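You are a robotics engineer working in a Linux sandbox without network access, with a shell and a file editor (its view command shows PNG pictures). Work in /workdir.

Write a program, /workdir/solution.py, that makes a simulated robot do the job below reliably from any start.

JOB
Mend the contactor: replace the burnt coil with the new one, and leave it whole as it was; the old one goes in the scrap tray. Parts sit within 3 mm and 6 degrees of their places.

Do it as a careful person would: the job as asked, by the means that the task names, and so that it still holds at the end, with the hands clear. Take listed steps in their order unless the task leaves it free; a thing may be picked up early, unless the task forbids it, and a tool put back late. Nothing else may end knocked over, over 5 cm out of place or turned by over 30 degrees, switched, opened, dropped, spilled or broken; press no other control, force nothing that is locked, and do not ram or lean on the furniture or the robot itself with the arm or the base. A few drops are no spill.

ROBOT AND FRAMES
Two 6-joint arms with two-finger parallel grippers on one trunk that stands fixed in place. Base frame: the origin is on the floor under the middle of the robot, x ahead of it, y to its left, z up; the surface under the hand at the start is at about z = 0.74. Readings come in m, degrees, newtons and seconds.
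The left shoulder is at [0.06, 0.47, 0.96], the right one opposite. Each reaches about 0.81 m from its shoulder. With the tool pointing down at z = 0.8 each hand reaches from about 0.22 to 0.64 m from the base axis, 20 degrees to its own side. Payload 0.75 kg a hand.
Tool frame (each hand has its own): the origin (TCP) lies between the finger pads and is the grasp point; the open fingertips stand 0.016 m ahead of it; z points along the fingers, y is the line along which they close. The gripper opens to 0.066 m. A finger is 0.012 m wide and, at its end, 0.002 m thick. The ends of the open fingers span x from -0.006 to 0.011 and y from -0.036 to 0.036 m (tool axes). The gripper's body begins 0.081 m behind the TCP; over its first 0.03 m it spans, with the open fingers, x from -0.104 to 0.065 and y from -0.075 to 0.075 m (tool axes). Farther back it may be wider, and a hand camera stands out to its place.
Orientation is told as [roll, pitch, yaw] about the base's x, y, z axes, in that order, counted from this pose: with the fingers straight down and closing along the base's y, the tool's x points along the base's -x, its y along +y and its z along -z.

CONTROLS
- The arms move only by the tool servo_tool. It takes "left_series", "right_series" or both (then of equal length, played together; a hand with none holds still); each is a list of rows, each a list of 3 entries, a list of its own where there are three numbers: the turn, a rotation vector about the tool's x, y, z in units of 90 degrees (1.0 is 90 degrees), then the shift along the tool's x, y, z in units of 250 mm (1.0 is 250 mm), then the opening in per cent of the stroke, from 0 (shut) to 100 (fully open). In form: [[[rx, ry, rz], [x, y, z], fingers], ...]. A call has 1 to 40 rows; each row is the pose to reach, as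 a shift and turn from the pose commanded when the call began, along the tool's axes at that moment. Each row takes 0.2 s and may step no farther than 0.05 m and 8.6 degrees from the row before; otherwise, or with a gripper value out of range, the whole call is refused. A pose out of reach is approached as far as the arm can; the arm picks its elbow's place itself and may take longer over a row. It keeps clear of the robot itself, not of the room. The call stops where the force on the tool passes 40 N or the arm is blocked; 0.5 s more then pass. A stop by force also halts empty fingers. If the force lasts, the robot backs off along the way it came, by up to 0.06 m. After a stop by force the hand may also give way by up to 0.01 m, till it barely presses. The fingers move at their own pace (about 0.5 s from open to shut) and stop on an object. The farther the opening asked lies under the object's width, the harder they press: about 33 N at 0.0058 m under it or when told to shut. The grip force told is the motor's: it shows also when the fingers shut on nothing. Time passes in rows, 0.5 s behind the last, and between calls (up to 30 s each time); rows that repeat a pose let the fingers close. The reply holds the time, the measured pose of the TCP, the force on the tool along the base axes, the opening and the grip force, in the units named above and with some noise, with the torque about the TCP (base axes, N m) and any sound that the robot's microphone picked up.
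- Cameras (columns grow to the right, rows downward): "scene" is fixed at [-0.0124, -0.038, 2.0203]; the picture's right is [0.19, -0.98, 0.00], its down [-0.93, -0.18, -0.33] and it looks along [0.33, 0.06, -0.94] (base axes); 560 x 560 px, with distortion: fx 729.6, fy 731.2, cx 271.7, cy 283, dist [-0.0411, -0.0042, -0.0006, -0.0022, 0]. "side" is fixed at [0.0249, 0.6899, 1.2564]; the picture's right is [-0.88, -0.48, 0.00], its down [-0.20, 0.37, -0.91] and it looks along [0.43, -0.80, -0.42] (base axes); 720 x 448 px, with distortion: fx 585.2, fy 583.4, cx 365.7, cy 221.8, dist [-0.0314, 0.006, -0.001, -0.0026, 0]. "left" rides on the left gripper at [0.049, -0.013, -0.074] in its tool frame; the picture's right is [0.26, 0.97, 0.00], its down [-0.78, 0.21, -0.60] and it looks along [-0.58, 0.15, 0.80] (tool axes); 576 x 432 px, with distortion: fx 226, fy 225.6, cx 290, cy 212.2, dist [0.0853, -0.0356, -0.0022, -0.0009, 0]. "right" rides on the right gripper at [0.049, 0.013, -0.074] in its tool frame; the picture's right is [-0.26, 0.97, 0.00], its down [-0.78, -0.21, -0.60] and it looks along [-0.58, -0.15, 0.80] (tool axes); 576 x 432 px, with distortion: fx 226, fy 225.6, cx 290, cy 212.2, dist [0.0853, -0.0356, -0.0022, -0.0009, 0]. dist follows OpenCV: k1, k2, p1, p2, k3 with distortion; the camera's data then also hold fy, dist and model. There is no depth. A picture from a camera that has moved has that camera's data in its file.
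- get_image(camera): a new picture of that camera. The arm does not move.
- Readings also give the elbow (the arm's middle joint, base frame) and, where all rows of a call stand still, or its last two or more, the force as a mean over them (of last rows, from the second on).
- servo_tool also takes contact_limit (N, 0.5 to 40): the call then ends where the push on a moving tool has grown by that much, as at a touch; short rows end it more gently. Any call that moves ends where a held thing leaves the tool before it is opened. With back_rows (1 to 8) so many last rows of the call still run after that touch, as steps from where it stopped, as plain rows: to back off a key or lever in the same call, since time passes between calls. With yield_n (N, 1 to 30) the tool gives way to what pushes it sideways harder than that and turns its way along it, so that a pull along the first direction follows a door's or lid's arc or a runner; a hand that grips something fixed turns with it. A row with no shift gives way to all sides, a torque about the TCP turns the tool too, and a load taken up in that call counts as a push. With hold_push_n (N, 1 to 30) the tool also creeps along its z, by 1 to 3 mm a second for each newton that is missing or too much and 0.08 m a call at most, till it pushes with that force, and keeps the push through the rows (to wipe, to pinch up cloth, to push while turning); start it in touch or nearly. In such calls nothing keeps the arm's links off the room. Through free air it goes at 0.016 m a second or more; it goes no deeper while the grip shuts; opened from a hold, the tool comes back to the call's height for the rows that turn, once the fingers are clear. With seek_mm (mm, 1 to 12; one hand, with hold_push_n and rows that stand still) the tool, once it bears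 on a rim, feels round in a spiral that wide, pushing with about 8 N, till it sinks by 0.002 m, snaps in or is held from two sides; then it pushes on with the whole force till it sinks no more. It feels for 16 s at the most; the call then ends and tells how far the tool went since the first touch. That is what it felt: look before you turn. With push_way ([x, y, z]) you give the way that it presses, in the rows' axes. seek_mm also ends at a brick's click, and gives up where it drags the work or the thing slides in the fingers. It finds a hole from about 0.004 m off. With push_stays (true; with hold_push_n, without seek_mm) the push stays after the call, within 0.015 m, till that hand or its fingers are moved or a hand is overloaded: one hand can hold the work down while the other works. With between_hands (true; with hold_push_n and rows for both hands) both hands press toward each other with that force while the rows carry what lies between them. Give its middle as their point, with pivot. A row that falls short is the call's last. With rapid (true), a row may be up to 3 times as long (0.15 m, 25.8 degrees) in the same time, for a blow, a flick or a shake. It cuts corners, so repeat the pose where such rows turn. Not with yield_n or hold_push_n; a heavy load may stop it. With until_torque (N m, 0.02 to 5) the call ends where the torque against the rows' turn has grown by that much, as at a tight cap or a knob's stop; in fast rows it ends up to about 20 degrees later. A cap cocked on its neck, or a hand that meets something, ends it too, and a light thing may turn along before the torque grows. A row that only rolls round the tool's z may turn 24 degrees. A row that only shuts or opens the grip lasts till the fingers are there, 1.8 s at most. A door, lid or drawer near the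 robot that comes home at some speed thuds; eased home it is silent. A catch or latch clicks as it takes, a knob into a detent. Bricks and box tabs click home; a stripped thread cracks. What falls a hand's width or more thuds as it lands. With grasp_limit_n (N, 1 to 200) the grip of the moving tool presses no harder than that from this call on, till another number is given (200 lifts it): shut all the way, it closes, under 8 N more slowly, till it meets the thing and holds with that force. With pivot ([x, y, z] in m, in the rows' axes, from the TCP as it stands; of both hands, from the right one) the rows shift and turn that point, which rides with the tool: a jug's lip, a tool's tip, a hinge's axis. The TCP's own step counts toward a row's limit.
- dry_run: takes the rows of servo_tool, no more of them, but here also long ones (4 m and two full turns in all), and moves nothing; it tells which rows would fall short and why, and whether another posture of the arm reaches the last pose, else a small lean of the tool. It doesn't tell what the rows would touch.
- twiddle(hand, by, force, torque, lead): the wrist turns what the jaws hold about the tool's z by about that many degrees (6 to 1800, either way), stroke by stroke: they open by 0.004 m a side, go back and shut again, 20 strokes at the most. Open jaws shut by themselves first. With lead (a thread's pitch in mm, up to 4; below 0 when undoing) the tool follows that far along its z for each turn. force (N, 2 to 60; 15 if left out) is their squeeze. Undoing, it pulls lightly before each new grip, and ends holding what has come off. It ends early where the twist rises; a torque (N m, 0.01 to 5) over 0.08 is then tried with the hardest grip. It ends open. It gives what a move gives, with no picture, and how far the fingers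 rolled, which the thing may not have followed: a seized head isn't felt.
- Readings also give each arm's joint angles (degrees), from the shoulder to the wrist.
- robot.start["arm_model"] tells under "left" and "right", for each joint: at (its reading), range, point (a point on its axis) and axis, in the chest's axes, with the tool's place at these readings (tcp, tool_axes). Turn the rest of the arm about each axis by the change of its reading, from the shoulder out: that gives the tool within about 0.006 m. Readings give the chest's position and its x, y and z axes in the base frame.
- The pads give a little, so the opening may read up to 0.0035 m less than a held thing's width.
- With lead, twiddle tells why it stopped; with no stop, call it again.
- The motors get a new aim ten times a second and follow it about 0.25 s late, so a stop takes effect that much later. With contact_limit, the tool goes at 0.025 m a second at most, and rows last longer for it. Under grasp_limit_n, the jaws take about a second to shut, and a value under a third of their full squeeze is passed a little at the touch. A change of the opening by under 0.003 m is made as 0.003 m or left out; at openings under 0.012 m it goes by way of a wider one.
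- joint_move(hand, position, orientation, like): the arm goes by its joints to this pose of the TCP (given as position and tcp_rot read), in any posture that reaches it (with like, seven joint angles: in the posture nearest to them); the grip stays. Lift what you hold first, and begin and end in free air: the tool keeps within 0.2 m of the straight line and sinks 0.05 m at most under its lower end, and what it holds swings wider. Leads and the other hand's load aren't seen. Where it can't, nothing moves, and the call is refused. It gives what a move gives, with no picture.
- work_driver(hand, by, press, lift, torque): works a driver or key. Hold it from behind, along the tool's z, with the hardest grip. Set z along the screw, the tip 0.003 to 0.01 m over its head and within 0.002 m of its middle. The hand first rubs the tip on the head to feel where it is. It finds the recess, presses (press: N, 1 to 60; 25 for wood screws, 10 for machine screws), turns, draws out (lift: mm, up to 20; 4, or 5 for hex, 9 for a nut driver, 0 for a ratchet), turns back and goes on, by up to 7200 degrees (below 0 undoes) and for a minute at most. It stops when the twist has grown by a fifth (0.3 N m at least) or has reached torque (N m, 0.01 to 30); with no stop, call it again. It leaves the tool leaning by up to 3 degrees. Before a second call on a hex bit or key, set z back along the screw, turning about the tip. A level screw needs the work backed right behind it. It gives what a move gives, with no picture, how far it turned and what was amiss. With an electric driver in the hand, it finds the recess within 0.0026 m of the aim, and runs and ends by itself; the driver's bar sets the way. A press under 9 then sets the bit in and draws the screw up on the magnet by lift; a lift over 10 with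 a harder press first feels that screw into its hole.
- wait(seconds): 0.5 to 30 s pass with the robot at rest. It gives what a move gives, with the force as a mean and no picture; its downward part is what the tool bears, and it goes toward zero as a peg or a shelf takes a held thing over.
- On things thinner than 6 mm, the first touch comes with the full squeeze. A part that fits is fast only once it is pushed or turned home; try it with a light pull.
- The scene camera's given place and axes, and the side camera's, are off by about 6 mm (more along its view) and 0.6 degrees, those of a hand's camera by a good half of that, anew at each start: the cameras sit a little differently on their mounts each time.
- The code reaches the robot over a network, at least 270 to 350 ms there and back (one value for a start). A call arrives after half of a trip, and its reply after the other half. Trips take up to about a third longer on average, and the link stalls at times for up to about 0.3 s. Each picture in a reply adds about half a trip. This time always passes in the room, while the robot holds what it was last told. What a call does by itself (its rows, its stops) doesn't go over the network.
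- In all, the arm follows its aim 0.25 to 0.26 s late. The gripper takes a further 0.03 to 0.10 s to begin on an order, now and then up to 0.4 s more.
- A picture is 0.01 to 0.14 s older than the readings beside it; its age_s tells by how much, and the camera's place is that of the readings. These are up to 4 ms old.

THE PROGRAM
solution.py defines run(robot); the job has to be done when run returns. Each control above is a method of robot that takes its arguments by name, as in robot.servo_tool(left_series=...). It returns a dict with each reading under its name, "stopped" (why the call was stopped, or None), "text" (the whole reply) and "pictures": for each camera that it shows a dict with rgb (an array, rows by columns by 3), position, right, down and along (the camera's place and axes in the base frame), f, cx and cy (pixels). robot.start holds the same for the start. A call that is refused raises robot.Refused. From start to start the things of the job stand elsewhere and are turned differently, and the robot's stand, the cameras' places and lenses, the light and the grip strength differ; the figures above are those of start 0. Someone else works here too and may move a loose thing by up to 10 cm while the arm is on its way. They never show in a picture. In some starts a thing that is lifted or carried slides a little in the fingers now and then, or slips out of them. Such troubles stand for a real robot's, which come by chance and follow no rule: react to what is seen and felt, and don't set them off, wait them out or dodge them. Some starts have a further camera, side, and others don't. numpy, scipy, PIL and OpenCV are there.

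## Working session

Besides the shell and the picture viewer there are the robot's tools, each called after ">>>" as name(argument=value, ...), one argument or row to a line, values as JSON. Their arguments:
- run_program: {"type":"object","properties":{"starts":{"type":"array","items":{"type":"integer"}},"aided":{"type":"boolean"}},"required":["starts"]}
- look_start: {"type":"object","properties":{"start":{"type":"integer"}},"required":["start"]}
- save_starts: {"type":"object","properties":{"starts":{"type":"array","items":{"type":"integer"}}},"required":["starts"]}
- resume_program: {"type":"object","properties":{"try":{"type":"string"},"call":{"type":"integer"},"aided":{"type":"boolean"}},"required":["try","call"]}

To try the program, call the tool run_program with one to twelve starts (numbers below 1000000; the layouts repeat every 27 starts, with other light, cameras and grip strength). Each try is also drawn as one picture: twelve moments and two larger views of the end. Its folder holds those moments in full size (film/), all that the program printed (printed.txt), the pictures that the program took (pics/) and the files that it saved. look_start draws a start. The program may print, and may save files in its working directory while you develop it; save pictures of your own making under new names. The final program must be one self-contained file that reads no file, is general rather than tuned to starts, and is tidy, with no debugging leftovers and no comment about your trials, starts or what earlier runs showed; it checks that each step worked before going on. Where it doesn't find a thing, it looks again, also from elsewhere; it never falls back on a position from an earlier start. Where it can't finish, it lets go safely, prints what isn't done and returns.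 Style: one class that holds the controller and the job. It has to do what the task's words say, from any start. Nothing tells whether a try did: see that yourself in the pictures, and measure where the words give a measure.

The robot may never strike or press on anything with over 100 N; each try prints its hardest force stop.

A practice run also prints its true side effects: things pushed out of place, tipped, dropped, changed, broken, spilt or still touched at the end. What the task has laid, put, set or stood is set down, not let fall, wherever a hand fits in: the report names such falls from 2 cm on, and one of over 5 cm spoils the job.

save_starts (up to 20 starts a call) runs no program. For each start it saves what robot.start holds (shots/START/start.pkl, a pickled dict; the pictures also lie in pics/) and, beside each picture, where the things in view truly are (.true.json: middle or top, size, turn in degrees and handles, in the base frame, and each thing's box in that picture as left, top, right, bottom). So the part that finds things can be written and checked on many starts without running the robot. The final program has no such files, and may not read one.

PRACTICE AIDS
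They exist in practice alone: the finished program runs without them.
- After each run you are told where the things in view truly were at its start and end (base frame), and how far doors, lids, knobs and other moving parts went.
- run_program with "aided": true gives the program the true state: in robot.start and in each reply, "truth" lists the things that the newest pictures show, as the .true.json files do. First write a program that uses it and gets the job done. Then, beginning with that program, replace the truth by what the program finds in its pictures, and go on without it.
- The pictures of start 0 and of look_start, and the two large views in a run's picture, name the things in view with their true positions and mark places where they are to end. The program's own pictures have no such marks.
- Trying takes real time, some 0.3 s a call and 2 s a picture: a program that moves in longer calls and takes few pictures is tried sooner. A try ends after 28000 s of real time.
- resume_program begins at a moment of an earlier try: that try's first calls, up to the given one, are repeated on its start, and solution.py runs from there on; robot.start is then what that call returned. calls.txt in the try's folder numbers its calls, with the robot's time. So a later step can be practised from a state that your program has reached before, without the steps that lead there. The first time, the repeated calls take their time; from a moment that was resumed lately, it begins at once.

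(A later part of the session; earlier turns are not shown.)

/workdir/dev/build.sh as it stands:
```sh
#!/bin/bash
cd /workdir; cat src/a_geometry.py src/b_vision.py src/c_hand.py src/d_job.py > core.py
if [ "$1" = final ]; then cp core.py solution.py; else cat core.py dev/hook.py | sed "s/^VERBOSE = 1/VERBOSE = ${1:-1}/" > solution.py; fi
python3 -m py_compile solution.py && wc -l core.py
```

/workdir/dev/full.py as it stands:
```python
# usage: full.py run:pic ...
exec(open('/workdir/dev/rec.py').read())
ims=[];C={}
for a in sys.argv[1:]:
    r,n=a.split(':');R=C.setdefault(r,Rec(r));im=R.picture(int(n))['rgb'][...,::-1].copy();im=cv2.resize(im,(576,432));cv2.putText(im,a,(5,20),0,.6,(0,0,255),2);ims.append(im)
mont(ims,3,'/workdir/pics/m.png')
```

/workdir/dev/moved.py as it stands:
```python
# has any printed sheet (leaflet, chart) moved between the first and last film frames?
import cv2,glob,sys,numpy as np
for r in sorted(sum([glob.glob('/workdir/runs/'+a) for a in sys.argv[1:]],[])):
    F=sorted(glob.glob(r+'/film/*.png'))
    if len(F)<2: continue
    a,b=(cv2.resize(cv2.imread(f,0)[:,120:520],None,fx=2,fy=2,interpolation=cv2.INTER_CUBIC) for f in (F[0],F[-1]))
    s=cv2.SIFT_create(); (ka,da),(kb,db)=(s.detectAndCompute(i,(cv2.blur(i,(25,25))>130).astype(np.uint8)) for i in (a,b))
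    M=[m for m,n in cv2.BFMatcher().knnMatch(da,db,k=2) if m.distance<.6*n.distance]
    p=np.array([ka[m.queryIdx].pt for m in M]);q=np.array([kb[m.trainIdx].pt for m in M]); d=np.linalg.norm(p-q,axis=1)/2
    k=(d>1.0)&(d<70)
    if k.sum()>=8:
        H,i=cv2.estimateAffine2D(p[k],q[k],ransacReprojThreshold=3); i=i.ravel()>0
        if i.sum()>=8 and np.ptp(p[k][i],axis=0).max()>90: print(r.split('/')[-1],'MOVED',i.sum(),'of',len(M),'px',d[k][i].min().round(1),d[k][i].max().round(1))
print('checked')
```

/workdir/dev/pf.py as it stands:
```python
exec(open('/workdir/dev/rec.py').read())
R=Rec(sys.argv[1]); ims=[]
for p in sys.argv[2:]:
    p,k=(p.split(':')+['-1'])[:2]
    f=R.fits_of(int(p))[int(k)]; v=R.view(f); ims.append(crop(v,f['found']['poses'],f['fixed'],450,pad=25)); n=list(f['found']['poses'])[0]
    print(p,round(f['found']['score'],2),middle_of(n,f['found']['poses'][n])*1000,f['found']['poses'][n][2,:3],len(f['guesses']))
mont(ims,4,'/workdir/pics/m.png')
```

```bash
cd /workdir; dev/build.sh 2; rm -rf src_v046; cp -r src src_v049; for d in runs/04[127]_*; do echo -n "$(basename $d) "; grep -c 'sunk False' $d/log.txt | tr '\n' ' '; grep -c UNSEEN $d/log.txt | tr '\n' ' '; grep -c 'descend' $d/log.txt | tr '\n' ' '; grep 'END t' $d/log.txt; done; grep -v '^     mv\|mount\|^   fit' runs/047_start167/log.txt | cut -c1-200 | grep -B6 -A8 Trouble
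```

```text
1555 core.py
041_start139 0 0 18 END t 468.7 calls 278 pics 52 cpu 66
041_start140 0 0 18 END t 428.9 calls 274 pics 51 cpu 63
041_start141 0 0 18 END t 392.0 calls 248 pics 47 cpu 50
041_start142 0 0 17 END t 380.4 calls 238 pics 46 cpu 53
041_start144 0 0 18 END t 392.8 calls 258 pics 48 cpu 49
041_start145 0 0 17 END t 357.4 calls 227 pics 43 cpu 45
041_start146 1 0 26 END t 616.5 calls 333 pics 59 cpu 100
041_start147 0 0 16 END t 350.8 calls 222 pics 42 cpu 45
041_start148 0 0 22 END t 410.8 calls 265 pics 47 cpu 50
041_start149 0 0 19 END t 512.6 calls 294 pics 54 cpu 98
041_start150 0 0 18 END t 406.2 calls 266 pics 47 cpu 53
041_start151 0 0 16 END t 374.9 calls 242 pics 43 cpu 48
042_start152 0 0 16 END t 339.7 calls 233 pics 42 cpu 54
042_start153 0 0 20 END t 505.4 calls 291 pics 56 cpu 111
042_start154 0 0 13 END t 1306.4 calls 401 pics 130 cpu 733
042_start155 0 0 23 END t 601.5 calls 324 pics 59 cpu 127
042_start156 0 0 20 END t 498.0 calls 295 pics 53 cpu 91
042_start157 0 0 16 END t 1300.7 calls 371 pics 94 cpu 691
042_start158 0 0 18 END t 394.5 calls 253 pics 47 cpu 61
042_start159 0 0 19 END t 614.8 calls 294 pics 55 cpu 155
042_start160 0 0 18 END t 1037.6 calls 418 pics 109 cpu 413
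042_start161 0 0 19 END t 460.1 calls 282 pics 53 cpu 91
042_start162 0 0 19 END t 429.3 calls 264 pics 47 cpu 65
042_start163 0 0 20 END t 446.5 calls 271 pics 51 cpu 72
047_start164 0 0 20 END t 401.8 calls 252 pics 46 cpu 53
047_start165 0 0 0 END t 513.8 calls 80 pics 23 cpu 449
047_start166 0 0 20 END t 508.8 calls 297 pics 55 cpu 76
047_start167 0 0 21 END t 494.7 calls 314 pics 57 cpu 68
047_start168 0 0 24 END t 634.4 calls 363 pics 68 cpu 119
047_start169 0 0 16 END t 345.8 calls 216 pics 43 cpu 46
047_start170 0 0 19 END t 472.8 calls 290 pics 52 cpu 66
047_start171 0 0 18 END t 405.6 calls 263 pics 47 cpu 51
047_start172 0 0 16 END t 391.0 calls 259 pics 47 cpu 55
047_start173 0 0 22 END t 505.9 calls 307 pics 55 cpu 66
047_start174 0 0 7 END t 1280.4 calls 256 pics 83 cpu 829
047_start175 0 0 18 END t 419.0 calls 266 pics 50 cpu 54
  t=242 p24 grip moved [ 2.04 -0.05  5.84] [ 0.12  0.31 -0.08]
  t=247 p25 entered [ 0.    0.01 30.3 ] [ 0.42  0.55 -0.19]
  t=255 descend touch=True e=[0.9  0.15 8.45] F=[-17.6, 18.1, 11.2]
  t=255 sunk True [0.24 0.45 0.43] [ 0.47  1.05 -0.08]
  t=261 SEATED? new coil [ 0.44 -0.49  0.21] [0.   0.01 0.13]
t=261 call 160 p27 PLAN armature->seat left via=seat up=[-0. -0.  1.]>[0. 0. 1.] from [300.31 -59.35 763.37] lean 25 span 0.507 roll 43 to [442.39  48.63 809.47] lean 25 span 0.511 roll 63
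Trouble: the armature is not where it was expected.
  t=281 p29 SEARCH armature 0.74/84 [ 327.64 -145.24] up=[0. 0. 1.]; 0.74/84 [ 327.56 -145.34] up=[0. 0. 1.]; 0.36/89 [556.04 187.33] up=[0. 0. 1.];
  t=286 p30 SEARCH armature 0.90/175 [ 328.22 -143.65] up=[0. 0. 1.]; 0.90/175 [ 328.22 -143.67] up=[0. 0. 1.]; 0.90/175 [ 328.22 -143.69] up=[0. 0. 1.];
t=286 call 173 p31 PLAN armature->seat right via=aside up=[0. 0. 1.]>[0. 0. 1.] from [ 328.23 -141.15  764.  ] lean 0 span 0.425 roll -42 to [319.35 -37.59 764.  ] lean 0 span 0.504 roll -49
  t=306 descend touch=True e=[-0.14 -0.46 21.5 ] F=[-10.2, -10.6, 20.9]
  t=309 descend touch=False e=[0.39 0.3  1.07] F=[8.0, 9.8, -9.1]
  t=311 grip 19.4 F=[3.0, 4.1, -1.5] skew=[-0.05 -0.04 -0.03] off=[-10.25  -0.76   0.55] bias=[ 0.38 -0.08 -0.02 -1.44  0.76  1.5 ]
  t=319 descend touch=True e=[ 0.95  1.94 21.22] F=[-4.8, -6.4, 8.3]
t=325 call 200 p35 PLAN armature->seat left via=seat up=[-0.  0.  1.]>[0. 0. 1.] from [321.12 -33.95 763.77] lean 20 span 0.501 roll 20 to [442.38  47.1  809.87] lean 20 span 0.523 roll 56
```

>>> run_program(
  starts=[165,176,177,178,179,180,181,182,183,184,185,186],
)

```text
start 165: the program ran to its end; ended at 581 s after 246 calls; force stops 0; side effects: none; picture: runs/049_start165/film.png
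truly, at the start (base frame, m): new coil middle [0.299, -0.109, 0.755], turned -146.0 degrees; arc cover middle [0.35, -0.005, 0.809], turned -90.0 degrees; burnt coil middle [0.35, -0.005, 0.767], turned -90.0 degrees; scrap tray top [0.355, -0.22, 0.744], turned -90.0 degrees; scrap tray middle [0.355, -0.22, 0.755], turned -90.0 degrees; leaflet middle [0.572, -0.047, 0.873], turned -79.0 degrees; blue plug middle [0.275, -0.421, 0.746], turned -90.0 degrees; black plug middle [0.315, -0.433, 0.746], turned -90.0 degrees; brown plug middle [0.235, -0.421, 0.746], turned -90.0 degrees; green plug middle [0.195, -0.433, 0.746], turned -90.0 degrees
truly, at the end (base frame, m): new coil middle [0.375, -0.116, 0.763], turned 91.0 degrees; iron armature middle [0.438, -0.101, 0.748], turned -91.0 degrees; contact carrier middle [0.455, -0.242, 0.75], turned -90.0 degrees; arc cover middle [0.355, 0.158, 0.757], turned -90.0 degrees; burnt coil middle [0.356, -0.219, 0.759], turned -135.0 degrees; scrap tray top [0.355, -0.22, 0.744], turned -90.0 degrees; black plug middle [0.315, -0.433, 0.746], turned -90.0 degrees; blue plug middle [0.275, -0.421, 0.746], turned -90.0 degrees; brown plug middle [0.235, -0.421, 0.746], turned -90.0 degrees; green plug middle [0.195, -0.433, 0.746], turned -90.0 degrees; wiring chart middle [0.649, -0.52, 0.873], turned -90.0 degrees; scrap tray middle [0.355, -0.22, 0.755], turned -90.0 degrees
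Trouble: the new coil does not lie as was thought.
Trouble: the new coil does not lie as was thought.
Trouble: the new coil does not lie as was thought.
Trouble: the new coil does not let the fingers down beside it.
Trouble: the new coil does not lie as was thought.
Not done: new coil to seat, armature to seat, carrier to seat, cover to seat
END t 581.0 calls 246 pics 48 cpu 206

start 176: the program ran to its end; ended at 464 s after 274 calls; force stops 0; side effects: none; picture: runs/049_start176/film.png
truly, at the start (base frame, m): new coil middle [0.324, -0.018, 0.755], turned 28.0 degrees; arc cover middle [0.45, 0.145, 0.809], turned -90.0 degrees; burnt coil middle [0.45, 0.145, 0.767], turned -90.0 degrees; scrap tray top [0.455, -0.07, 0.744], turned -90.0 degrees; scrap tray middle [0.455, -0.07, 0.755], turned -90.0 degrees; brown plug middle [0.335, -0.271, 0.746], turned -90.0 degrees; blue plug middle [0.375, -0.271, 0.746], turned -90.0 degrees; green plug middle [0.295, -0.283, 0.746], turned -90.0 degrees; black plug middle [0.415, -0.283, 0.746], turned -90.0 degrees; grey plug middle [0.255, -0.295, 0.746], turned -90.0 degrees; leaflet middle [0.684, 0.131, 0.873], turned -95.0 degrees
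truly, at the end (base frame, m): new coil middle [0.45, 0.145, 0.767], turned -90.0 degrees; arc cover middle [0.45, 0.145, 0.809], turned -90.0 degrees; burnt coil middle [0.455, -0.069, 0.759], turned 135.0 degrees; scrap tray top [0.455, -0.069, 0.744], turned -90.0 degrees; green plug middle [0.295, -0.283, 0.746], turned -90.0 degrees; grey plug middle [0.255, -0.295, 0.746], turned -90.0 degrees; brown plug middle [0.335, -0.271, 0.746], turned -90.0 degrees; blue plug middle [0.375, -0.271, 0.746], turned -90.0 degrees; black plug middle [0.415, -0.283, 0.746], turned -90.0 degrees; wiring chart middle [0.749, -0.37, 0.873], turned -90.0 degrees
Trouble: the burnt coil left the fingers.
  t=455 call 270 HEARD snap STOP None F=[8.0, -5.2, 21.7] w=0.0
END t 464.2 calls 274 pics 51 cpu 77

start 177: the program ran to its end; ended at 424 s after 261 calls; force stops 0; side effects: none; picture: runs/049_start177/film.png
truly, at the start (base frame, m): new coil middle [0.357, -0.118, 0.755], turned 119.0 degrees; arc cover middle [0.45, 0.045, 0.809], turned -90.0 degrees; burnt coil middle [0.45, 0.045, 0.767], turned -90.0 degrees; scrap tray top [0.331, 0.011, 0.744], turned 87.0 degrees; scrap tray middle [0.331, 0.011, 0.755], turned 87.0 degrees; brown plug middle [0.335, -0.371, 0.746], turned -90.0 degrees; green plug middle [0.295, -0.383, 0.746], turned -90.0 degrees; blue plug middle [0.375, -0.371, 0.746], turned -90.0 degrees; grey plug middle [0.255, -0.395, 0.746], turned -90.0 degrees
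truly, at the end (base frame, m): new coil middle [0.451, 0.045, 0.767], turned -90.0 degrees; arc cover middle [0.45, 0.045, 0.809], turned -90.0 degrees; burnt coil middle [0.331, 0.012, 0.759], turned -62.0 degrees; scrap tray top [0.331, 0.011, 0.744], turned 87.0 degrees; green plug middle [0.295, -0.383, 0.746], turned -90.0 degrees; brown plug middle [0.335, -0.371, 0.746], turned -90.0 degrees; blue plug middle [0.375, -0.371, 0.746], turned -90.0 degrees; grey plug middle [0.255, -0.395, 0.746], turned -90.0 degrees; black plug middle [0.415, -0.383, 0.746], turned -90.0 degrees; wiring chart middle [0.749, -0.47, 0.873], turned -90.0 degrees
  t=414 call 257 HEARD snap STOP None F=[-20.1, 18.9, 22.6] w=0.0
END t 423.4 calls 261 pics 48 cpu 58

start 178: the program ran to its end; ended at 440 s after 274 calls; force stops 0; side effects: none; picture: runs/049_start178/film.png
truly, at the start (base frame, m): new coil middle [0.314, -0.221, 0.755], turned 91.0 degrees; arc cover middle [0.4, 0.045, 0.809], turned -90.0 degrees; burnt coil middle [0.4, 0.045, 0.767], turned -90.0 degrees; scrap tray top [0.373, -0.114, 0.744], turned -84.0 degrees; scrap tray middle [0.373, -0.114, 0.755], turned -84.0 degrees; blue plug middle [0.325, -0.371, 0.746], turned -90.0 degrees; black plug middle [0.365, -0.383, 0.746], turned -90.0 degrees; brown plug middle [0.285, -0.371, 0.746], turned -90.0 degrees; green plug middle [0.245, -0.383, 0.746], turned -90.0 degrees; grey plug middle [0.205, -0.395, 0.746], turned -90.0 degrees; leaflet middle [0.672, 0.016, 0.873], turned -89.0 degrees
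truly, at the end (base frame, m): new coil middle [0.401, 0.046, 0.767], turned -90.0 degrees; arc cover middle [0.4, 0.045, 0.809], turned -90.0 degrees; burnt coil middle [0.372, -0.115, 0.759], turned -128.0 degrees; scrap tray top [0.373, -0.114, 0.744], turned -84.0 degrees; black plug middle [0.365, -0.383, 0.746], turned -90.0 degrees; blue plug middle [0.325, -0.371, 0.746], turned -90.0 degrees; brown plug middle [0.285, -0.371, 0.746], turned -90.0 degrees; green plug middle [0.245, -0.383, 0.746], turned -90.0 degrees; grey plug middle [0.205, -0.395, 0.746], turned -90.0 degrees; wiring chart middle [0.699, -0.47, 0.873], turned -90.0 degrees; scrap tray middle [0.373, -0.114, 0.755], turned -84.0 degrees
  t=431 call 270 HEARD snap STOP None F=[5.8, -10.5, 24.8] w=0.0
END t 440.3 calls 274 pics 49 cpu 60

start 179: the program ran to its end; ended at 372 s after 243 calls; force stops 0; side effects: none; picture: runs/049_start179/film.png
truly, at the start (base frame, m): new coil middle [0.333, 0.179, 0.755], turned -134.0 degrees; arc cover middle [0.45, 0.195, 0.809], turned -90.0 degrees; burnt coil middle [0.45, 0.195, 0.767], turned -90.0 degrees; scrap tray top [0.343, -0.031, 0.744], turned 131.0 degrees; scrap tray middle [0.343, -0.031, 0.755], turned 131.0 degrees; brown plug middle [0.335, -0.221, 0.746], turned -90.0 degrees; blue plug middle [0.375, -0.221, 0.746], turned -90.0 degrees; green plug middle [0.295, -0.233, 0.746], turned -90.0 degrees; black plug middle [0.415, -0.233, 0.746], turned -90.0 degrees; grey plug middle [0.255, -0.245, 0.746], turned -90.0 degrees; leaflet middle [0.65, 0.141, 0.873], turned -80.0 degrees
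truly, at the end (base frame, m): new coil middle [0.451, 0.194, 0.767], turned -90.0 degrees; arc cover middle [0.45, 0.195, 0.809], turned -90.0 degrees; burnt coil middle [0.345, -0.035, 0.759], turned -64.0 degrees; scrap tray top [0.343, -0.031, 0.744], turned 131.0 degrees; grey plug middle [0.255, -0.245, 0.746], turned -90.0 degrees; green plug middle [0.295, -0.233, 0.746], turned -90.0 degrees; brown plug middle [0.335, -0.221, 0.746], turned -90.0 degrees; black plug middle [0.415, -0.233, 0.746], turned -90.0 degrees; blue plug middle [0.375, -0.221, 0.746], turned -90.0 degrees
  t=361 call 239 HEARD snap STOP None F=[3.6, -4.8, 24.3] w=0.0
END t 371.5 calls 243 pics 46 cpu 51

start 180: the program ran to its end; ended at 155 s after 90 calls; force stops 0; side effects: none; picture: runs/049_start180/film.png
truly, at the start (base frame, m): new coil middle [0.321, 0.001, 0.755], turned -28.0 degrees; arc cover middle [0.5, 0.145, 0.809], turned -90.0 degrees; burnt coil middle [0.5, 0.145, 0.767], turned -90.0 degrees; scrap tray top [0.505, -0.07, 0.744], turned -90.0 degrees; scrap tray middle [0.505, -0.07, 0.755], turned -90.0 degrees; brown plug middle [0.385, -0.271, 0.746], turned -90.0 degrees; green plug middle [0.345, -0.283, 0.746], turned -90.0 degrees; blue plug middle [0.425, -0.271, 0.746], turned -90.0 degrees; grey plug middle [0.305, -0.295, 0.746], turned -90.0 degrees; black plug middle [0.465, -0.283, 0.746], turned -90.0 degrees
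truly, at the end (base frame, m): new coil middle [0.321, 0.001, 0.755], turned -28.0 degrees; iron armature middle [0.5, 0.145, 0.794], turned -90.0 degrees; contact carrier middle [0.5, 0.145, 0.803], turned -90.0 degrees; arc cover middle [0.348, 0.153, 0.757], turned -89.0 degrees; burnt coil middle [0.5, 0.145, 0.767], turned -90.0 degrees; scrap tray top [0.505, -0.07, 0.744], turned -90.0 degrees; grey plug middle [0.305, -0.295, 0.746], turned -90.0 degrees; green plug middle [0.345, -0.283, 0.746], turned -90.0 degrees; brown plug middle [0.385, -0.271, 0.746], turned -90.0 degrees; blue plug middle [0.425, -0.271, 0.746], turned -90.0 degrees; black plug middle [0.465, -0.283, 0.746], turned -90.0 degrees
Trouble: the contactor is not where it was expected.
Trouble: the contactor is not where it was expected.
Trouble: the contactor is not where it was expected.
Trouble: the contactor is not where it was expected.
Trouble: the contactor is not where it was expected.
Not done: carrier to aside, armature to aside, burnt coil to tray, new coil to seat, armat
END t 155.0 calls 90 pics 17 cpu 47

start 181: the program ran to its end; ended at 360 s after 236 calls; force stops 0; side effects: none; picture: runs/049_start181/film.png
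truly, at the start (base frame, m): new coil middle [0.475, 0.024, 0.755], turned -57.0 degrees; arc cover middle [0.35, 0.045, 0.809], turned -90.0 degrees; burnt coil middle [0.35, 0.045, 0.767], turned -90.0 degrees; scrap tray top [0.357, -0.1, 0.744], turned 73.0 degrees; scrap tray middle [0.357, -0.1, 0.755], turned 73.0 degrees; leaflet middle [0.661, 0.042, 0.873], turned -95.0 degrees; blue plug middle [0.275, -0.371, 0.746], turned -90.0 degrees; black plug middle [0.315, -0.383, 0.746], turned -90.0 degrees; brown plug middle [0.235, -0.371, 0.746], turned -90.0 degrees; green plug middle [0.195, -0.383, 0.746], turned -90.0 degrees
truly, at the end (base frame, m): new coil middle [0.351, 0.044, 0.767], turned -90.0 degrees; arc cover middle [0.35, 0.045, 0.809], turned -90.0 degrees; burnt coil middle [0.357, -0.101, 0.759], turned -123.0 degrees; scrap tray top [0.357, -0.1, 0.744], turned 73.0 degrees; black plug middle [0.315, -0.383, 0.746], turned -90.0 degrees; blue plug middle [0.275, -0.371, 0.746], turned -90.0 degrees; brown plug middle [0.235, -0.371, 0.746], turned -90.0 degrees; green plug middle [0.195, -0.383, 0.746], turned -90.0 degrees; wiring chart middle [0.649, -0.47, 0.873], turned -90.0 degrees; scrap tray middle [0.357, -0.1, 0.755], turned 73.0 degrees
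  t=350 call 232 HEARD snap STOP None F=[5.4, -6.8, 24.4] w=0.0
END t 359.8 calls 236 pics 44 cpu 50

start 182: the program ran to its end; ended at 507 s after 314 calls; force stops 0; side effects: none; picture: runs/049_start182/film.png
truly, at the start (base frame, m): new coil middle [0.286, -0.177, 0.755], turned 87.0 degrees; arc cover middle [0.45, 0.045, 0.809], turned -90.0 degrees; burnt coil middle [0.45, 0.045, 0.767], turned -90.0 degrees; scrap tray top [0.455, -0.17, 0.744], turned -90.0 degrees; scrap tray middle [0.455, -0.17, 0.755], turned -90.0 degrees; brown plug middle [0.335, -0.371, 0.746], turned -90.0 degrees; blue plug middle [0.375, -0.371, 0.746], turned -90.0 degrees; green plug middle [0.295, -0.383, 0.746], turned -90.0 degrees; black plug middle [0.415, -0.383, 0.746], turned -90.0 degrees; grey plug middle [0.255, -0.395, 0.746], turned -90.0 degrees; leaflet middle [0.714, 0.009, 0.873], turned -98.0 degrees
truly, at the end (base frame, m): new coil middle [0.451, 0.045, 0.767], turned -90.0 degrees; arc cover middle [0.45, 0.045, 0.809], turned -90.0 degrees; burnt coil middle [0.454, -0.171, 0.759], turned -149.0 degrees; scrap tray top [0.455, -0.17, 0.744], turned -90.0 degrees; green plug middle [0.295, -0.383, 0.746], turned -90.0 degrees; brown plug middle [0.335, -0.371, 0.746], turned -90.0 degrees; grey plug middle [0.255, -0.395, 0.746], turned -90.0 degrees; blue plug middle [0.375, -0.371, 0.746], turned -90.0 degrees; black plug middle [0.415, -0.383, 0.746], turned -90.0 degrees; scrap tray middle [0.455, -0.17, 0.755], turned -90.0 degrees; wiring chart middle [0.749, -0.47, 0.873], turned -90.0 degrees
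Trouble: the armature left the fingers.
  t=497 call 310 HEARD snap STOP None F=[1.6, 0.8, 20.7] w=0.0
END t 506.7 calls 314 pics 55 cpu 75

start 183: the program ran to its end; ended at 452 s after 272 calls; force stops 0; side effects: none; picture: runs/049_start183/film.png
truly, at the start (base frame, m): new coil middle [0.34, -0.053, 0.755], turned 102.0 degrees; arc cover middle [0.45, 0.045, 0.809], turned -90.0 degrees; burnt coil middle [0.45, 0.045, 0.767], turned -90.0 degrees; scrap tray top [0.455, -0.17, 0.744], turned -90.0 degrees; scrap tray middle [0.455, -0.17, 0.755], turned -90.0 degrees; blue plug middle [0.375, -0.371, 0.746], turned -90.0 degrees; brown plug middle [0.335, -0.371, 0.746], turned -90.0 degrees; black plug middle [0.415, -0.383, 0.746], turned -90.0 degrees; green plug middle [0.295, -0.383, 0.746], turned -90.0 degrees; grey plug middle [0.255, -0.395, 0.746], turned -90.0 degrees; leaflet middle [0.652, 0.026, 0.873], turned -93.0 degrees
truly, at the end (base frame, m): new coil middle [0.451, 0.045, 0.767], turned -90.0 degrees; arc cover middle [0.45, 0.045, 0.809], turned -90.0 degrees; burnt coil middle [0.456, -0.169, 0.759], turned 46.0 degrees; scrap tray top [0.455, -0.17, 0.744], turned -90.0 degrees; green plug middle [0.295, -0.383, 0.746], turned -90.0 degrees; brown plug middle [0.335, -0.371, 0.746], turned -90.0 degrees; blue plug middle [0.375, -0.371, 0.746], turned -90.0 degrees; grey plug middle [0.255, -0.395, 0.746], turned -90.0 degrees; black plug middle [0.415, -0.383, 0.746], turned -90.0 degrees; scrap tray middle [0.455, -0.17, 0.755], turned -90.0 degrees; wiring chart middle [0.749, -0.47, 0.873], turned -90.0 degrees
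  t=442 call 268 HEARD snap STOP None F=[2.7, 1.1, 18.6] w=0.0
END t 451.5 calls 272 pics 49 cpu 62

start 184: the program ran to its end; ended at 363 s after 224 calls; force stops 0; side effects: none; picture: runs/049_start184/film.png
truly, at the start (base frame, m): new coil middle [0.557, -0.105, 0.755], turned -175.0 degrees; arc cover middle [0.4, 0.045, 0.809], turned -90.0 degrees; burnt coil middle [0.4, 0.045, 0.767], turned -90.0 degrees; scrap tray top [0.374, -0.089, 0.744], turned -89.0 degrees; scrap tray middle [0.374, -0.089, 0.755], turned -89.0 degrees; blue plug middle [0.325, -0.371, 0.746], turned -90.0 degrees; brown plug middle [0.285, -0.371, 0.746], turned -90.0 degrees; black plug middle [0.365, -0.383, 0.746], turned -90.0 degrees; green plug middle [0.245, -0.383, 0.746], turned -90.0 degrees; grey plug middle [0.205, -0.395, 0.746], turned -90.0 degrees; leaflet middle [0.733, 0.067, 0.873], turned -90.0 degrees
truly, at the end (base frame, m): new coil middle [0.401, 0.045, 0.767], turned -90.0 degrees; arc cover middle [0.4, 0.045, 0.809], turned -90.0 degrees; burnt coil middle [0.374, -0.092, 0.759], turned -90.0 degrees; scrap tray top [0.374, -0.089, 0.744], turned -89.0 degrees; black plug middle [0.365, -0.383, 0.746], turned -90.0 degrees; blue plug middle [0.325, -0.371, 0.746], turned -90.0 degrees; brown plug middle [0.285, -0.371, 0.746], turned -90.0 degrees; green plug middle [0.245, -0.383, 0.746], turned -90.0 degrees; grey plug middle [0.205, -0.395, 0.746], turned -90.0 degrees; wiring chart middle [0.699, -0.47, 0.873], turned -90.0 degrees; scrap tray middle [0.374, -0.089, 0.755], turned -89.0 degrees
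  t=353 call 220 HEARD snap STOP None F=[-2.5, 6.4, 27.5] w=0.0
END t 362.8 calls 224 pics 41 cpu 48

start 185: the program ran to its end; ended at 441 s after 268 calls; force stops 0; side effects: none; picture: runs/049_start185/film.png
truly, at the start (base frame, m): new coil middle [0.315, 0.1, 0.755], turned 16.0 degrees; arc cover middle [0.45, 0.145, 0.809], turned -90.0 degrees; burnt coil middle [0.45, 0.145, 0.767], turned -90.0 degrees; scrap tray top [0.455, -0.07, 0.744], turned -90.0 degrees; scrap tray middle [0.455, -0.07, 0.755], turned -90.0 degrees; brown plug middle [0.335, -0.271, 0.746], turned -90.0 degrees; blue plug middle [0.375, -0.271, 0.746], turned -90.0 degrees; green plug middle [0.295, -0.283, 0.746], turned -90.0 degrees; black plug middle [0.415, -0.283, 0.746], turned -90.0 degrees; grey plug middle [0.255, -0.295, 0.746], turned -90.0 degrees; leaflet middle [0.671, 0.192, 0.873], turned -92.0 degrees
truly, at the end (base frame, m): new coil middle [0.45, 0.144, 0.767], turned -90.0 degrees; arc cover middle [0.45, 0.145, 0.809], turned -90.0 degrees; burnt coil middle [0.454, -0.07, 0.759], turned -136.0 degrees; scrap tray top [0.456, -0.07, 0.744], turned -90.0 degrees; grey plug middle [0.255, -0.295, 0.746], turned -90.0 degrees; green plug middle [0.295, -0.283, 0.746], turned -90.0 degrees; brown plug middle [0.335, -0.271, 0.746], turned -90.0 degrees; blue plug middle [0.375, -0.271, 0.746], turned -90.0 degrees; black plug middle [0.415, -0.283, 0.746], turned -90.0 degrees
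Trouble: the carrier is not where it was expected.
  t=432 call 264 HEARD snap STOP None F=[6.0, -6.0, 22.2] w=0.0
END t 440.7 calls 268 pics 52 cpu 75

start 186: the program ran to its end; ended at 425 s after 261 calls; force stops 0; side effects: none; picture: runs/049_start186/film.png
truly, at the start (base frame, m): new coil middle [0.368, 0.007, 0.755], turned -56.0 degrees; arc cover middle [0.5, 0.095, 0.809], turned -90.0 degrees; burnt coil middle [0.5, 0.095, 0.767], turned -90.0 degrees; scrap tray top [0.501, -0.059, 0.744], turned -38.0 degrees; scrap tray middle [0.501, -0.059, 0.755], turned -38.0 degrees; brown plug middle [0.385, -0.321, 0.746], turned -90.0 degrees; green plug middle [0.345, -0.333, 0.746], turned -90.0 degrees; blue plug middle [0.425, -0.321, 0.746], turned -90.0 degrees; grey plug middle [0.305, -0.345, 0.746], turned -90.0 degrees; black plug middle [0.465, -0.333, 0.746], turned -90.0 degrees; leaflet middle [0.765, 0.143, 0.873], turned -85.0 degrees
truly, at the end (base frame, m): new coil middle [0.5, 0.094, 0.767], turned -90.0 degrees; arc cover middle [0.5, 0.095, 0.809], turned -90.0 degrees; burnt coil middle [0.498, -0.058, 0.759], turned -142.0 degrees; scrap tray top [0.501, -0.059, 0.744], turned -38.0 degrees; grey plug middle [0.305, -0.345, 0.746], turned -90.0 degrees; green plug middle [0.345, -0.333, 0.746], turned -90.0 degrees; brown plug middle [0.385, -0.321, 0.746], turned -90.0 degrees; blue plug middle [0.425, -0.321, 0.746], turned -90.0 degrees; black plug middle [0.465, -0.333, 0.746], turned -90.0 degrees
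  t=415 call 257 HEARD snap STOP None F=[-2.6, 1.9, 20.2] w=0.0
END t 424.4 calls 261 pics 47 cpu 57
```

```bash
cd /workdir; python3 dev/moved.py '049*'; grep -v '^     mv\|mount' runs/049_start180/log.txt | cut -c1-230 | sed -n '/SEARCH base/p;/PLAN cover/,$p' | head -60
```

```text
checked
  t=8 p0 SEARCH base 0.75/370 [493.32 174.83] up=[0. 0. 1.]; 0.31/373 [695.31  80.56] up=[0. 0. 1.]; 0.26/374 [691.59 139.52] up=[0. 0. 1.];
t=8 call 3 p1 PLAN cover->aside left via=aside up=[0. 0. 1.]>[0. 0. 1.] from [493.32 173.91 822.15] lean 5 span 0.519 roll 59 to [340.   179.08 770.15] lean 5 span 0.392 roll 50
   fit p1 ['base', 'cover', 'carrier', 'armature', 'burnt coil'] s=0.45 n=1039 u=1.6 d=[13.19 -5.84 -2.93] r=[ 1.14 -3.39  0.52]
   fit p2 ['base', 'cover', 'carrier', 'armature', 'burnt coil'] s=0.53 n=955 u=1.0 d=[-0.23 -0.75  1.44] r=[-0.49 -0.12 -0.58]
  t=36 descend touch=False e=[ 1.03 -1.03  0.56] F=[-8.1, 4.9, 2.6]
  t=39 grip 55.2 F=[-5.7, 4.0, 4.3] skew=[-0.67  3.51  0.07] off=[-5.94  8.27  1.91] bias=[0. 0. 0. 0. 0. 0.]
  t=43 call 18 HEARD pop STOP None F=[2.9, -2.8, 6.1] w=55.2
   fit p3 ['cover'] s=0.50 n=809 u=0.4 d=[-0.02 -0.    0.02] r=[-0.02 -0.02 -0.01]
   fit p3 ['cover'] s=0.51 n=805 u=0.5 d=[0.01 0.2  0.11] r=[-0.14 -0.22 -0.09]
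   fit p3 ['cover'] s=0.50 n=806 u=0.4 d=[0.06 0.3  0.04] r=[-0.25 -0.3  -0.15]
  t=49 descend touch=True e=[ 0.02 -0.34 25.11] F=[-8.6, 8.1, 19.2]
   fit p4 ['cover'] s=0.55 n=838 u=0.5 d=[-0.24 -0.42 -1.14] r=[-0.97  0.67 -0.05]
t=54 call 29 p5 PLAN carrier->aside left via=aside up=[0. 0. 1.]>[0. 0. 1.] from [493.32 175.49 817.16] lean 10 span 0.508 roll 63 to [480.   340.66 764.16] lean 10 span 0.431 roll 87
   fit p5 ['base', 'carrier', 'armature', 'burnt coil'] s=0.33 n=1101 u=0.4 d=[-0.06 -0.08  0.24] r=[-0.09  0.24 -0.24]
   fit p5 ['base', 'carrier', 'armature', 'burnt coil'] s=0.39 n=1104 u=1.8 d=[-0.19 -9.3   0.61] r=[-0.31  0.07 -0.24]
Trouble: the contactor is not where it was expected.
t=65 call 34 p6 PLAN carrier->aside left via=aside up=[0. 0. 1.]>[0. 0. 1.] from [493.32 175.49 817.16] lean 10 span 0.508 roll 61 to [480.   340.66 764.16] lean 10 span 0.431 roll 84
   fit p6 ['base', 'carrier', 'armature', 'burnt coil'] s=0.33 n=1096 u=0.4 d=[-0.23 -0.26  0.37] r=[-0.06  0.28 -0.19]
   fit p6 ['base', 'carrier', 'armature', 'burnt coil'] s=0.39 n=1099 u=1.8 d=[-0.38 -9.5   0.75] r=[-0.44  0.12 -0.24]
Trouble: the contactor is not where it was expected.
t=73 call 39 p7 PLAN carrier->aside left via=aside up=[0. 0. 1.]>[0. 0. 1.] from [493.32 175.49 817.16] lean 10 span 0.508 roll 61 to [480.   340.66 764.16] lean 10 span 0.431 roll 84
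   fit p7 ['base', 'carrier', 'armature', 'burnt coil'] s=0.37 n=1089 u=0.5 d=[-0.39  0.07  0.49] r=[-0.28  0.17 -0.31]
   fit p7 ['base', 'carrier', 'armature', 'burnt coil'] s=0.42 n=1122 u=3.4 d=[ -0.47 -18.47   0.66] r=[-0.51  0.1  -0.26]
Trouble: the contactor is not where it was expected.
t=81 call 44 p8 PLAN carrier->aside left via=aside up=[0. 0. 1.]>[0. 0. 1.] from [493.32 175.49 817.16] lean 10 span 0.508 roll 61 to [480.   340.66 764.16] lean 10 span 0.431 roll 84
   fit p8 ['base', 'carrier', 'armature', 'burnt coil'] s=0.33 n=1099 u=0.6 d=[-0.3   0.24  0.05] r=[-0.04  0.46 -0.25]
   fit p8 ['base', 'carrier', 'armature', 'burnt coil'] s=0.42 n=1112 u=3.6 d=[ -0.58 -18.18   0.47] r=[-0.51  0.07 -0.24]
Trouble: the contactor is not where it was expected.
t=88 call 49 p9 PLAN carrier->aside left via=aside up=[0. 0. 1.]>[0. 0. 1.] from [493.32 175.49 817.16] lean 10 span 0.508 roll 61 to [480.   340.66 764.16] lean 10 span 0.431 roll 84
   fit p9 ['base', 'carrier', 'armature', 'burnt coil'] s=0.36 n=1089 u=0.5 d=[-0.24  0.21  0.59] r=[-0.2   0.16 -0.24]
   fit p9 ['base', 'carrier', 'armature', 'burnt coil'] s=0.40 n=1117 u=1.9 d=[-0.27 -8.65  1.02] r=[ 0.32  0.19 -0.24]
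Trouble: the contactor is not where it was expected.
t=96 call 54 p10 PLAN carrier->aside left via=aside up=[0. 0. 1.]>[0. 0. 1.] from [493.32 175.49 817.16] lean 10 span 0.508 roll 61 to [480.   340.66 764.16] lean 10 span 0.431 roll 84
   fit p10 ['base', 'carrier', 'armature', 'burnt coil'] s=0.34 n=1089 u=0.5 d=[-0.52  0.3   0.12] r=[ 0.03  0.37 -0.24]
   fit p10 ['base', 'carrier', 'armature', 'burnt coil'] s=0.43 n=1119 u=3.6 d=[ -0.67 -18.3    0.48] r=[-0.41  0.09 -0.16]
Trouble: the contactor is not where it was expected.
t=104 call 59 p11 PLAN carrier->aside left via=aside up=[0. 0. 1.]>[0. 0. 1.] from [493.32 175.49 817.16] lean 10 span 0.508 roll 61 to [480.   340.66 764.16] lean 10 span 0.431 roll 84
   fit p11 ['base', 'carrier', 'armature', 'burnt coil'] s=0.35 n=1098 u=0.6 d=[ 0.1  -0.15  0.45] r=[-0.32  0.26 -0.31]
   fit p11 ['base', 'carrier', 'armature', 'burnt coil'] s=0.39 n=1111 u=1.8 d=[ 0.   -9.06  1.06] r=[-0.12  0.14 -0.27]
Trouble: the contactor is not where it was expected.
t=112 call 64 p12 PLAN carrier->aside left via=aside up=[0. 0. 1.]>[0. 0. 1.] from [493.32 175.49 817.16] lean 10 span 0.508 roll 61 to [480.   340.66 764.16] lean 10 span 0.431 roll 84
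   fit p12 ['base', 'carrier', 'armature', 'burnt coil'] s=0.33 n=1097 u=0.6 d=[-0.34  0.58  0.34] r=[ 0.07  0.4  -0.23]
   fit p12 ['base', 'carrier', 'armature', 'burnt coil'] s=0.42 n=1119 u=3.4 d=[ -0.45 -18.16   0.76] r=[-0.5   0.16 -0.15]
Trouble: the contactor is not where it was expected.
t=119 call 69 p13 PLAN carrier->aside left via=aside up=[0. 0. 1.]>[0. 0. 1.] from [493.32 175.49 817.16] lean 10 span 0.508 roll 61 to [480.   340.66 764.16] lean 10 span 0.431 roll 84
   fit p13 ['base', 'carrier', 'armature', 'burnt coil'] s=0.35 n=1092 u=0.6 d=[-0.14 -0.05  0.28] r=[-0.34  0.23 -0.21]
   fit p13 ['base', 'carrier', 'armature', 'burnt coil'] s=0.41 n=1124 u=3.6 d=[ -0.19 -18.38   0.79] r=[-0.64  0.24 -0.23]
Trouble: the contactor is not where it was expected.
t=127 call 74 p14 PLAN carrier->aside left via=aside up=[0. 0. 1.]>[0. 0. 1.] from [493.32 175.49 817.16] lean 10 span 0.508 roll 61 to [480.   340.66 764.16] lean 10 span 0.431 roll 84
   fit p14 ['base', 'carrier', 'armature', 'burnt coil'] s=0.33 n=1084 u=0.5 d=[-0.15  0.12  0.17] r=[ 0.01  0.39 -0.23]
   fit p14 ['base', 'carrier', 'armature', 'burnt coil'] s=0.42 n=1112 u=3.5 d=[ -0.4  -18.37   0.56] r=[-0.49 -0.02 -0.22]
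Trouble: the contactor is not where it was expected.
t=135 call 79 p15 PLAN carrier->aside left via=aside up=[0. 0. 1.]>[0. 0. 1.] from [493.32 175.49 817.16] lean 10 span 0.508 roll 61 to [480.   340.66 764.16] lean 10 span 0.431 roll 84
   fit p15 ['base', 'carrier', 'armature', 'burnt coil'] s=0.39 n=1105 u=3.4 d=[-0.33 -9.49  0.77] r=[-0.8   0.21 -0.2 ]
   fit p15 ['base', 'carrier', 'armature', 'burnt coil'] s=0.39 n=1102 u=1.8 d=[-0.31 -9.1   0.68] r=[-0.14  0.25 -0.21]
Trouble: the contactor is not where it was expected.
t=143 call 84 p16 PLAN carrier->aside left via=aside up=[0. 0. 1.]>[0. 0. 1.] from [493.32 175.49 817.16] lean 10 span 0.508 roll 61 to [480.   340.66 764.16] lean 10 span 0.431 roll 84
   fit p16 ['base', 'carrier', 'armature', 'burnt coil'] s=0.38 n=1117 u=3.3 d=[-0.   -9.18  0.94] r=[-0.54  0.03 -0.23]
   fit p16 ['base', 'carrier', 'armature', 'burnt coil'] s=0.42 n=1131 u=3.4 d=[  0.01 -18.58   0.73] r=[-0.85  0.03 -0.18]
Trouble: the contactor is not where it was expected.
```

```bash
cd /workdir; grep -v '^     mv\|mount\|^   fit' runs/049_start165/log.txt | cut -c1-230 | sed -n '/PLAN burnt/,$p' | head -90
```

```text
t=131 call 79 p13 PLAN burnt coil->tray right via=tray up=[0. 0. 1.]>[0. 0. 1.] from [332.04  -4.77 782.16] lean 10 span 0.510 roll -35 to [ 333.52 -216.88  774.16] lean 10 span 0.338 roll -2
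  t=144 descend touch=False e=[-0.01  0.11  1.37] F=[-6.9, -8.4, 3.8]
  t=146 grip 47.3 F=[-4.7, -8.1, 7.2] skew=[ 0.04 -0.01 -0.07] off=[-6.99 -2.64  2.41] bias=[ 0.94 -0.05 -0.03 -0.67  1.86 -1.29]
  t=158 descend touch=True e=[ 1.84  1.02 22.02] F=[-7.3, -7.4, 20.2]
t=164 call 102 p17 PLAN new coil->seat right via=seat up=[0. 0. 1.]>[0. 0. 1.] from [ 282.25 -106.21  770.  ] lean 0 span 0.426 roll 25 to [332.05  -1.61 782.  ] lean 0 span 0.542 roll -29
  t=177 descend touch=False e=[ 0.14 -0.48 -0.25] F=[-2.2, -1.4, 4.5]
  t=179 grip 47.3 F=[-5.7, -6.8, 4.9] skew=[0.22 0.12 0.1 ] off=[-6.61 -2.75  0.9 ] bias=[ 0.94 -0.05 -0.03 -0.67  1.86 -1.29]
  t=184 call 115 HEARD None STOP stopped in row 7 (right hand): the held thing left the tool; the commanded pose is now the measured one F=[3.0, 2.8, 0.6] w=0.0
Trouble: the new coil left the fingers.
  t=194 p20 SEARCH new coil 0.34/188 [267.86 -86.67] up=[0. 0. 1.]; 0.34/188 [267.97 -86.65] up=[0. 0. 1.];
  t=201 p21 PERCH new coil [332.04  -4.11 768.  ] 0.00
  t=217 p22 SEARCH new coil 0.68/235 [255.07 -79.15] up=[-1.  0.  0.]; 0.73/202 [255.21 -79.1 ] up=[1. 0. 0.]; 0.68/236 [255.18 -79.07] up=[-1.  0.  0.];
  t=236 p23 SEARCH new coil 0.64/252 [255.29 -79.22] up=[-1.  0.  0.]; 0.63/251 [255.31 -79.27] up=[-1.  0.  0.]; 0.63/251 [255.31 -79.26] up=[-1.  0.  0.];
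t=236 call 127 p24 PLAN new coil->seat left via=aside up=[-1.  0.  0.]>[ 0. -1.  0.] from [267.61 -69.25 777.86] lean -40 span 0.548 roll -58 to [269.18 171.89 777.89] lean 50 span 0.350 roll 135
Trouble: the new coil does not lie as was thought.
t=272 call 134 p25 PLAN new coil->seat right via=aside up=[-0. -1. -0.]>[ 0. -1.  0.] from [251.22 -77.74 782.  ] lean 0 span 0.437 roll -132 to [ 261.77 -138.23  781.  ] lean -0 span 0.389 roll 15
Trouble: the new coil does not lie as was thought.
t=297 call 142 p26 PLAN new coil->seat right via=aside up=[-1.  0. -0.]>[ 0. -1.  0.] from [274.21 -73.59 776.18] lean -40 span 0.551 roll 33 to [ 347.82 -120.    776.49] lean 50 span 0.379 roll 139
Trouble: the new coil does not lie as was thought.
t=316 call 152 p28 PLAN new coil->seat right via=aside up=[ 0.  1. -0.]>[0. 1. 0.] from [259.73 -78.82 781.71] lean -5 span 0.452 roll 43 to [ 304.06 -120.    780.71] lean -5 span 0.437 roll 52
Trouble: the new coil does not lie as was thought.
t=326 call 158 p29 PLAN new coil->seat right via=aside up=[ 1. -0. -0.]>[0. 1. 0.] from [271.18 -77.2  777.31] lean -35 span 0.535 roll 31 to [ 313.31 -120.    775.37] lean 55 span 0.549 roll -144
Trouble: the new coil does not lie as was thought.
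t=338 call 166 p31 PLAN new coil->seat right via=aside up=[-0. -1. -0.]>[ 0. -1.  0.] from [253.95 -80.92 782.  ] lean 0 span 0.435 roll -132 to [ 261.77 -138.23  781.  ] lean -0 span 0.389 roll 17
Trouble: the new coil does not lie as was thought.
t=352 call 172 p32 PLAN new coil->seat right via=aside up=[-1.  0. -0.]>[ 0. -1.  0.] from [274.12 -72.69 776.18] lean -40 span 0.552 roll 34 to [ 347.82 -120.    776.49] lean 50 span 0.379 roll 139
Trouble: the new coil does not lie as was thought.
t=366 call 178 p33 PLAN new coil->seat right via=aside up=[ 0.  1. -0.]>[0. 1. 0.] from [259.11 -78.98 781.71] lean -5 span 0.452 roll 42 to [ 304.06 -120.    780.71] lean -5 span 0.437 roll 52
Trouble: the new coil does not lie as was thought.
t=376 call 184 p34 PLAN new coil->seat right via=aside up=[ 1. -0. -0.]>[0. 1. 0.] from [273.4  -76.55 774.96] lean -45 span 0.560 roll 32 to [ 349.04 -120.    777.5 ] lean 45 span 0.382 roll 135
  t=391 descend touch=False e=[-1.26 -0.92  0.84] F=[-8.2, -11.8, 6.8]
  t=396 grip 29.3 F=[-8.2, -10.1, 4.8] skew=[0.07 0.09 0.2 ] off=[-12.84   2.15   9.25] bias=[-0.19  0.01  0.02 -0.46  1.95 -2.45]
  t=404 p36 grip moved [ 2.59  0.63 -7.12] [0.08 0.21 0.07]
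  t=410 descend touch=True e=[ 1.96  1.99 24.49] F=[-5.4, -12.7, 14.4]
t=416 call 212 p38 PLAN new coil->seat left via=seat up=[-0.  1. -0.]>[0. 0. 1.] from [ 360.72 -107.64  775.18] lean -40 span 0.541 roll -119 to [332.07   8.07 777.49] lean 50 span 0.415 roll 128
  t=440 descend touch=True e=[-0.63 -2.26 20.5 ] F=[-6.0, 8.9, 15.6]
Trouble: the new coil does not let the fingers down beside it.
  t=451 p40 SEARCH new coil 0.38/168 [ 357.34 -123.78] up=[0. 0. 1.]; 0.23/165 [ 374.88 -123.99] up=[0. 0. 1.];
  t=458 p41 SEARCH new coil 0.52/217 [ 358.11 -115.65] up=[ 0. -1.  0.]; 0.51/217 [ 358.08 -115.66] up=[ 0. -1.  0.]; 0.49/229 [ 357.7  -116.12] up=[-1.  0.  0.];
  t=473 p42 SEARCH new coil 0.62/210 [ 357.85 -115.67] up=[ 0. -1.  0.]; 0.62/210 [ 357.89 -115.65] up=[ 0. -1.  0.]; 0.61/210 [ 357.88 -115.65] up=[ 0. -1.  0.];
  t=488 p43 SEARCH new coil 0.51/235 [ 357.54 -115.73] up=[ 0. -1.  0.]; 0.50/236 [ 357.57 -115.64] up=[ 0. -1.  0.]; 0.49/231 [ 357.43 -115.76] up=[0. 1. 0.];
  t=527 p45 SEARCH new coil 0.54/212 [ 358.16 -115.42] up=[ 0. -1.  0.]; 0.54/212 [ 358.13 -115.44] up=[ 0. -1.  0.]; 0.54/214 [ 358.19 -115.36] up=[ 0. -1.  0.];
  t=527 p45 PERCH new coil [ 356.81 -114.38  763.  ] 0.54
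  t=543 p46 PERCH new coil [332.04  -4.11 768.  ] 0.00
t=543 call 239 p47 PLAN new coil->seat right via=seat up=[ 0. -1.  0.]>[0. 0. 1.] from [ 357.81 -107.3   776.31] lean -35 span 0.563 roll -29 to [332.01 -17.42 776.37] lean 55 span 0.403 roll -140
Trouble: the new coil does not lie as was thought.
Not done: new coil to seat, armature to seat, carrier to seat, cover to seat
END t 581.0 calls 246 pics 48 cpu 206
```

```bash
cd /workdir; grep mount runs/049_start180/log.txt | head -5;  python3 dev/pf.py 049_start180 1 2 4 5:0 && cp pics/m.png pics/m1.png; python3 dev/full.py 049_start180:1 049_start180:2 049_start180:5 049_start165:24 049_start165:25 049_start165:26 049_start165:28 049_start165:29 049_start165:38
```

```text
   mount left 0.97 [ 46.68 -12.85 -69.66]
   mount right 0.95 [ 45.22  15.87 -74.95]
1 0.45 [506.51 168.99 766.07] [0.06 0.02 1.  ] 1
2 0.53 [493.09 174.08 770.44] [ 0.   -0.01  1.  ] 1
4 0.55 [339.76 179.58 755.86] [-0.01 -0.02  1.  ] 1
5 0.33 [493.27 174.75 769.24] [-0. -0.  1.] 1
```

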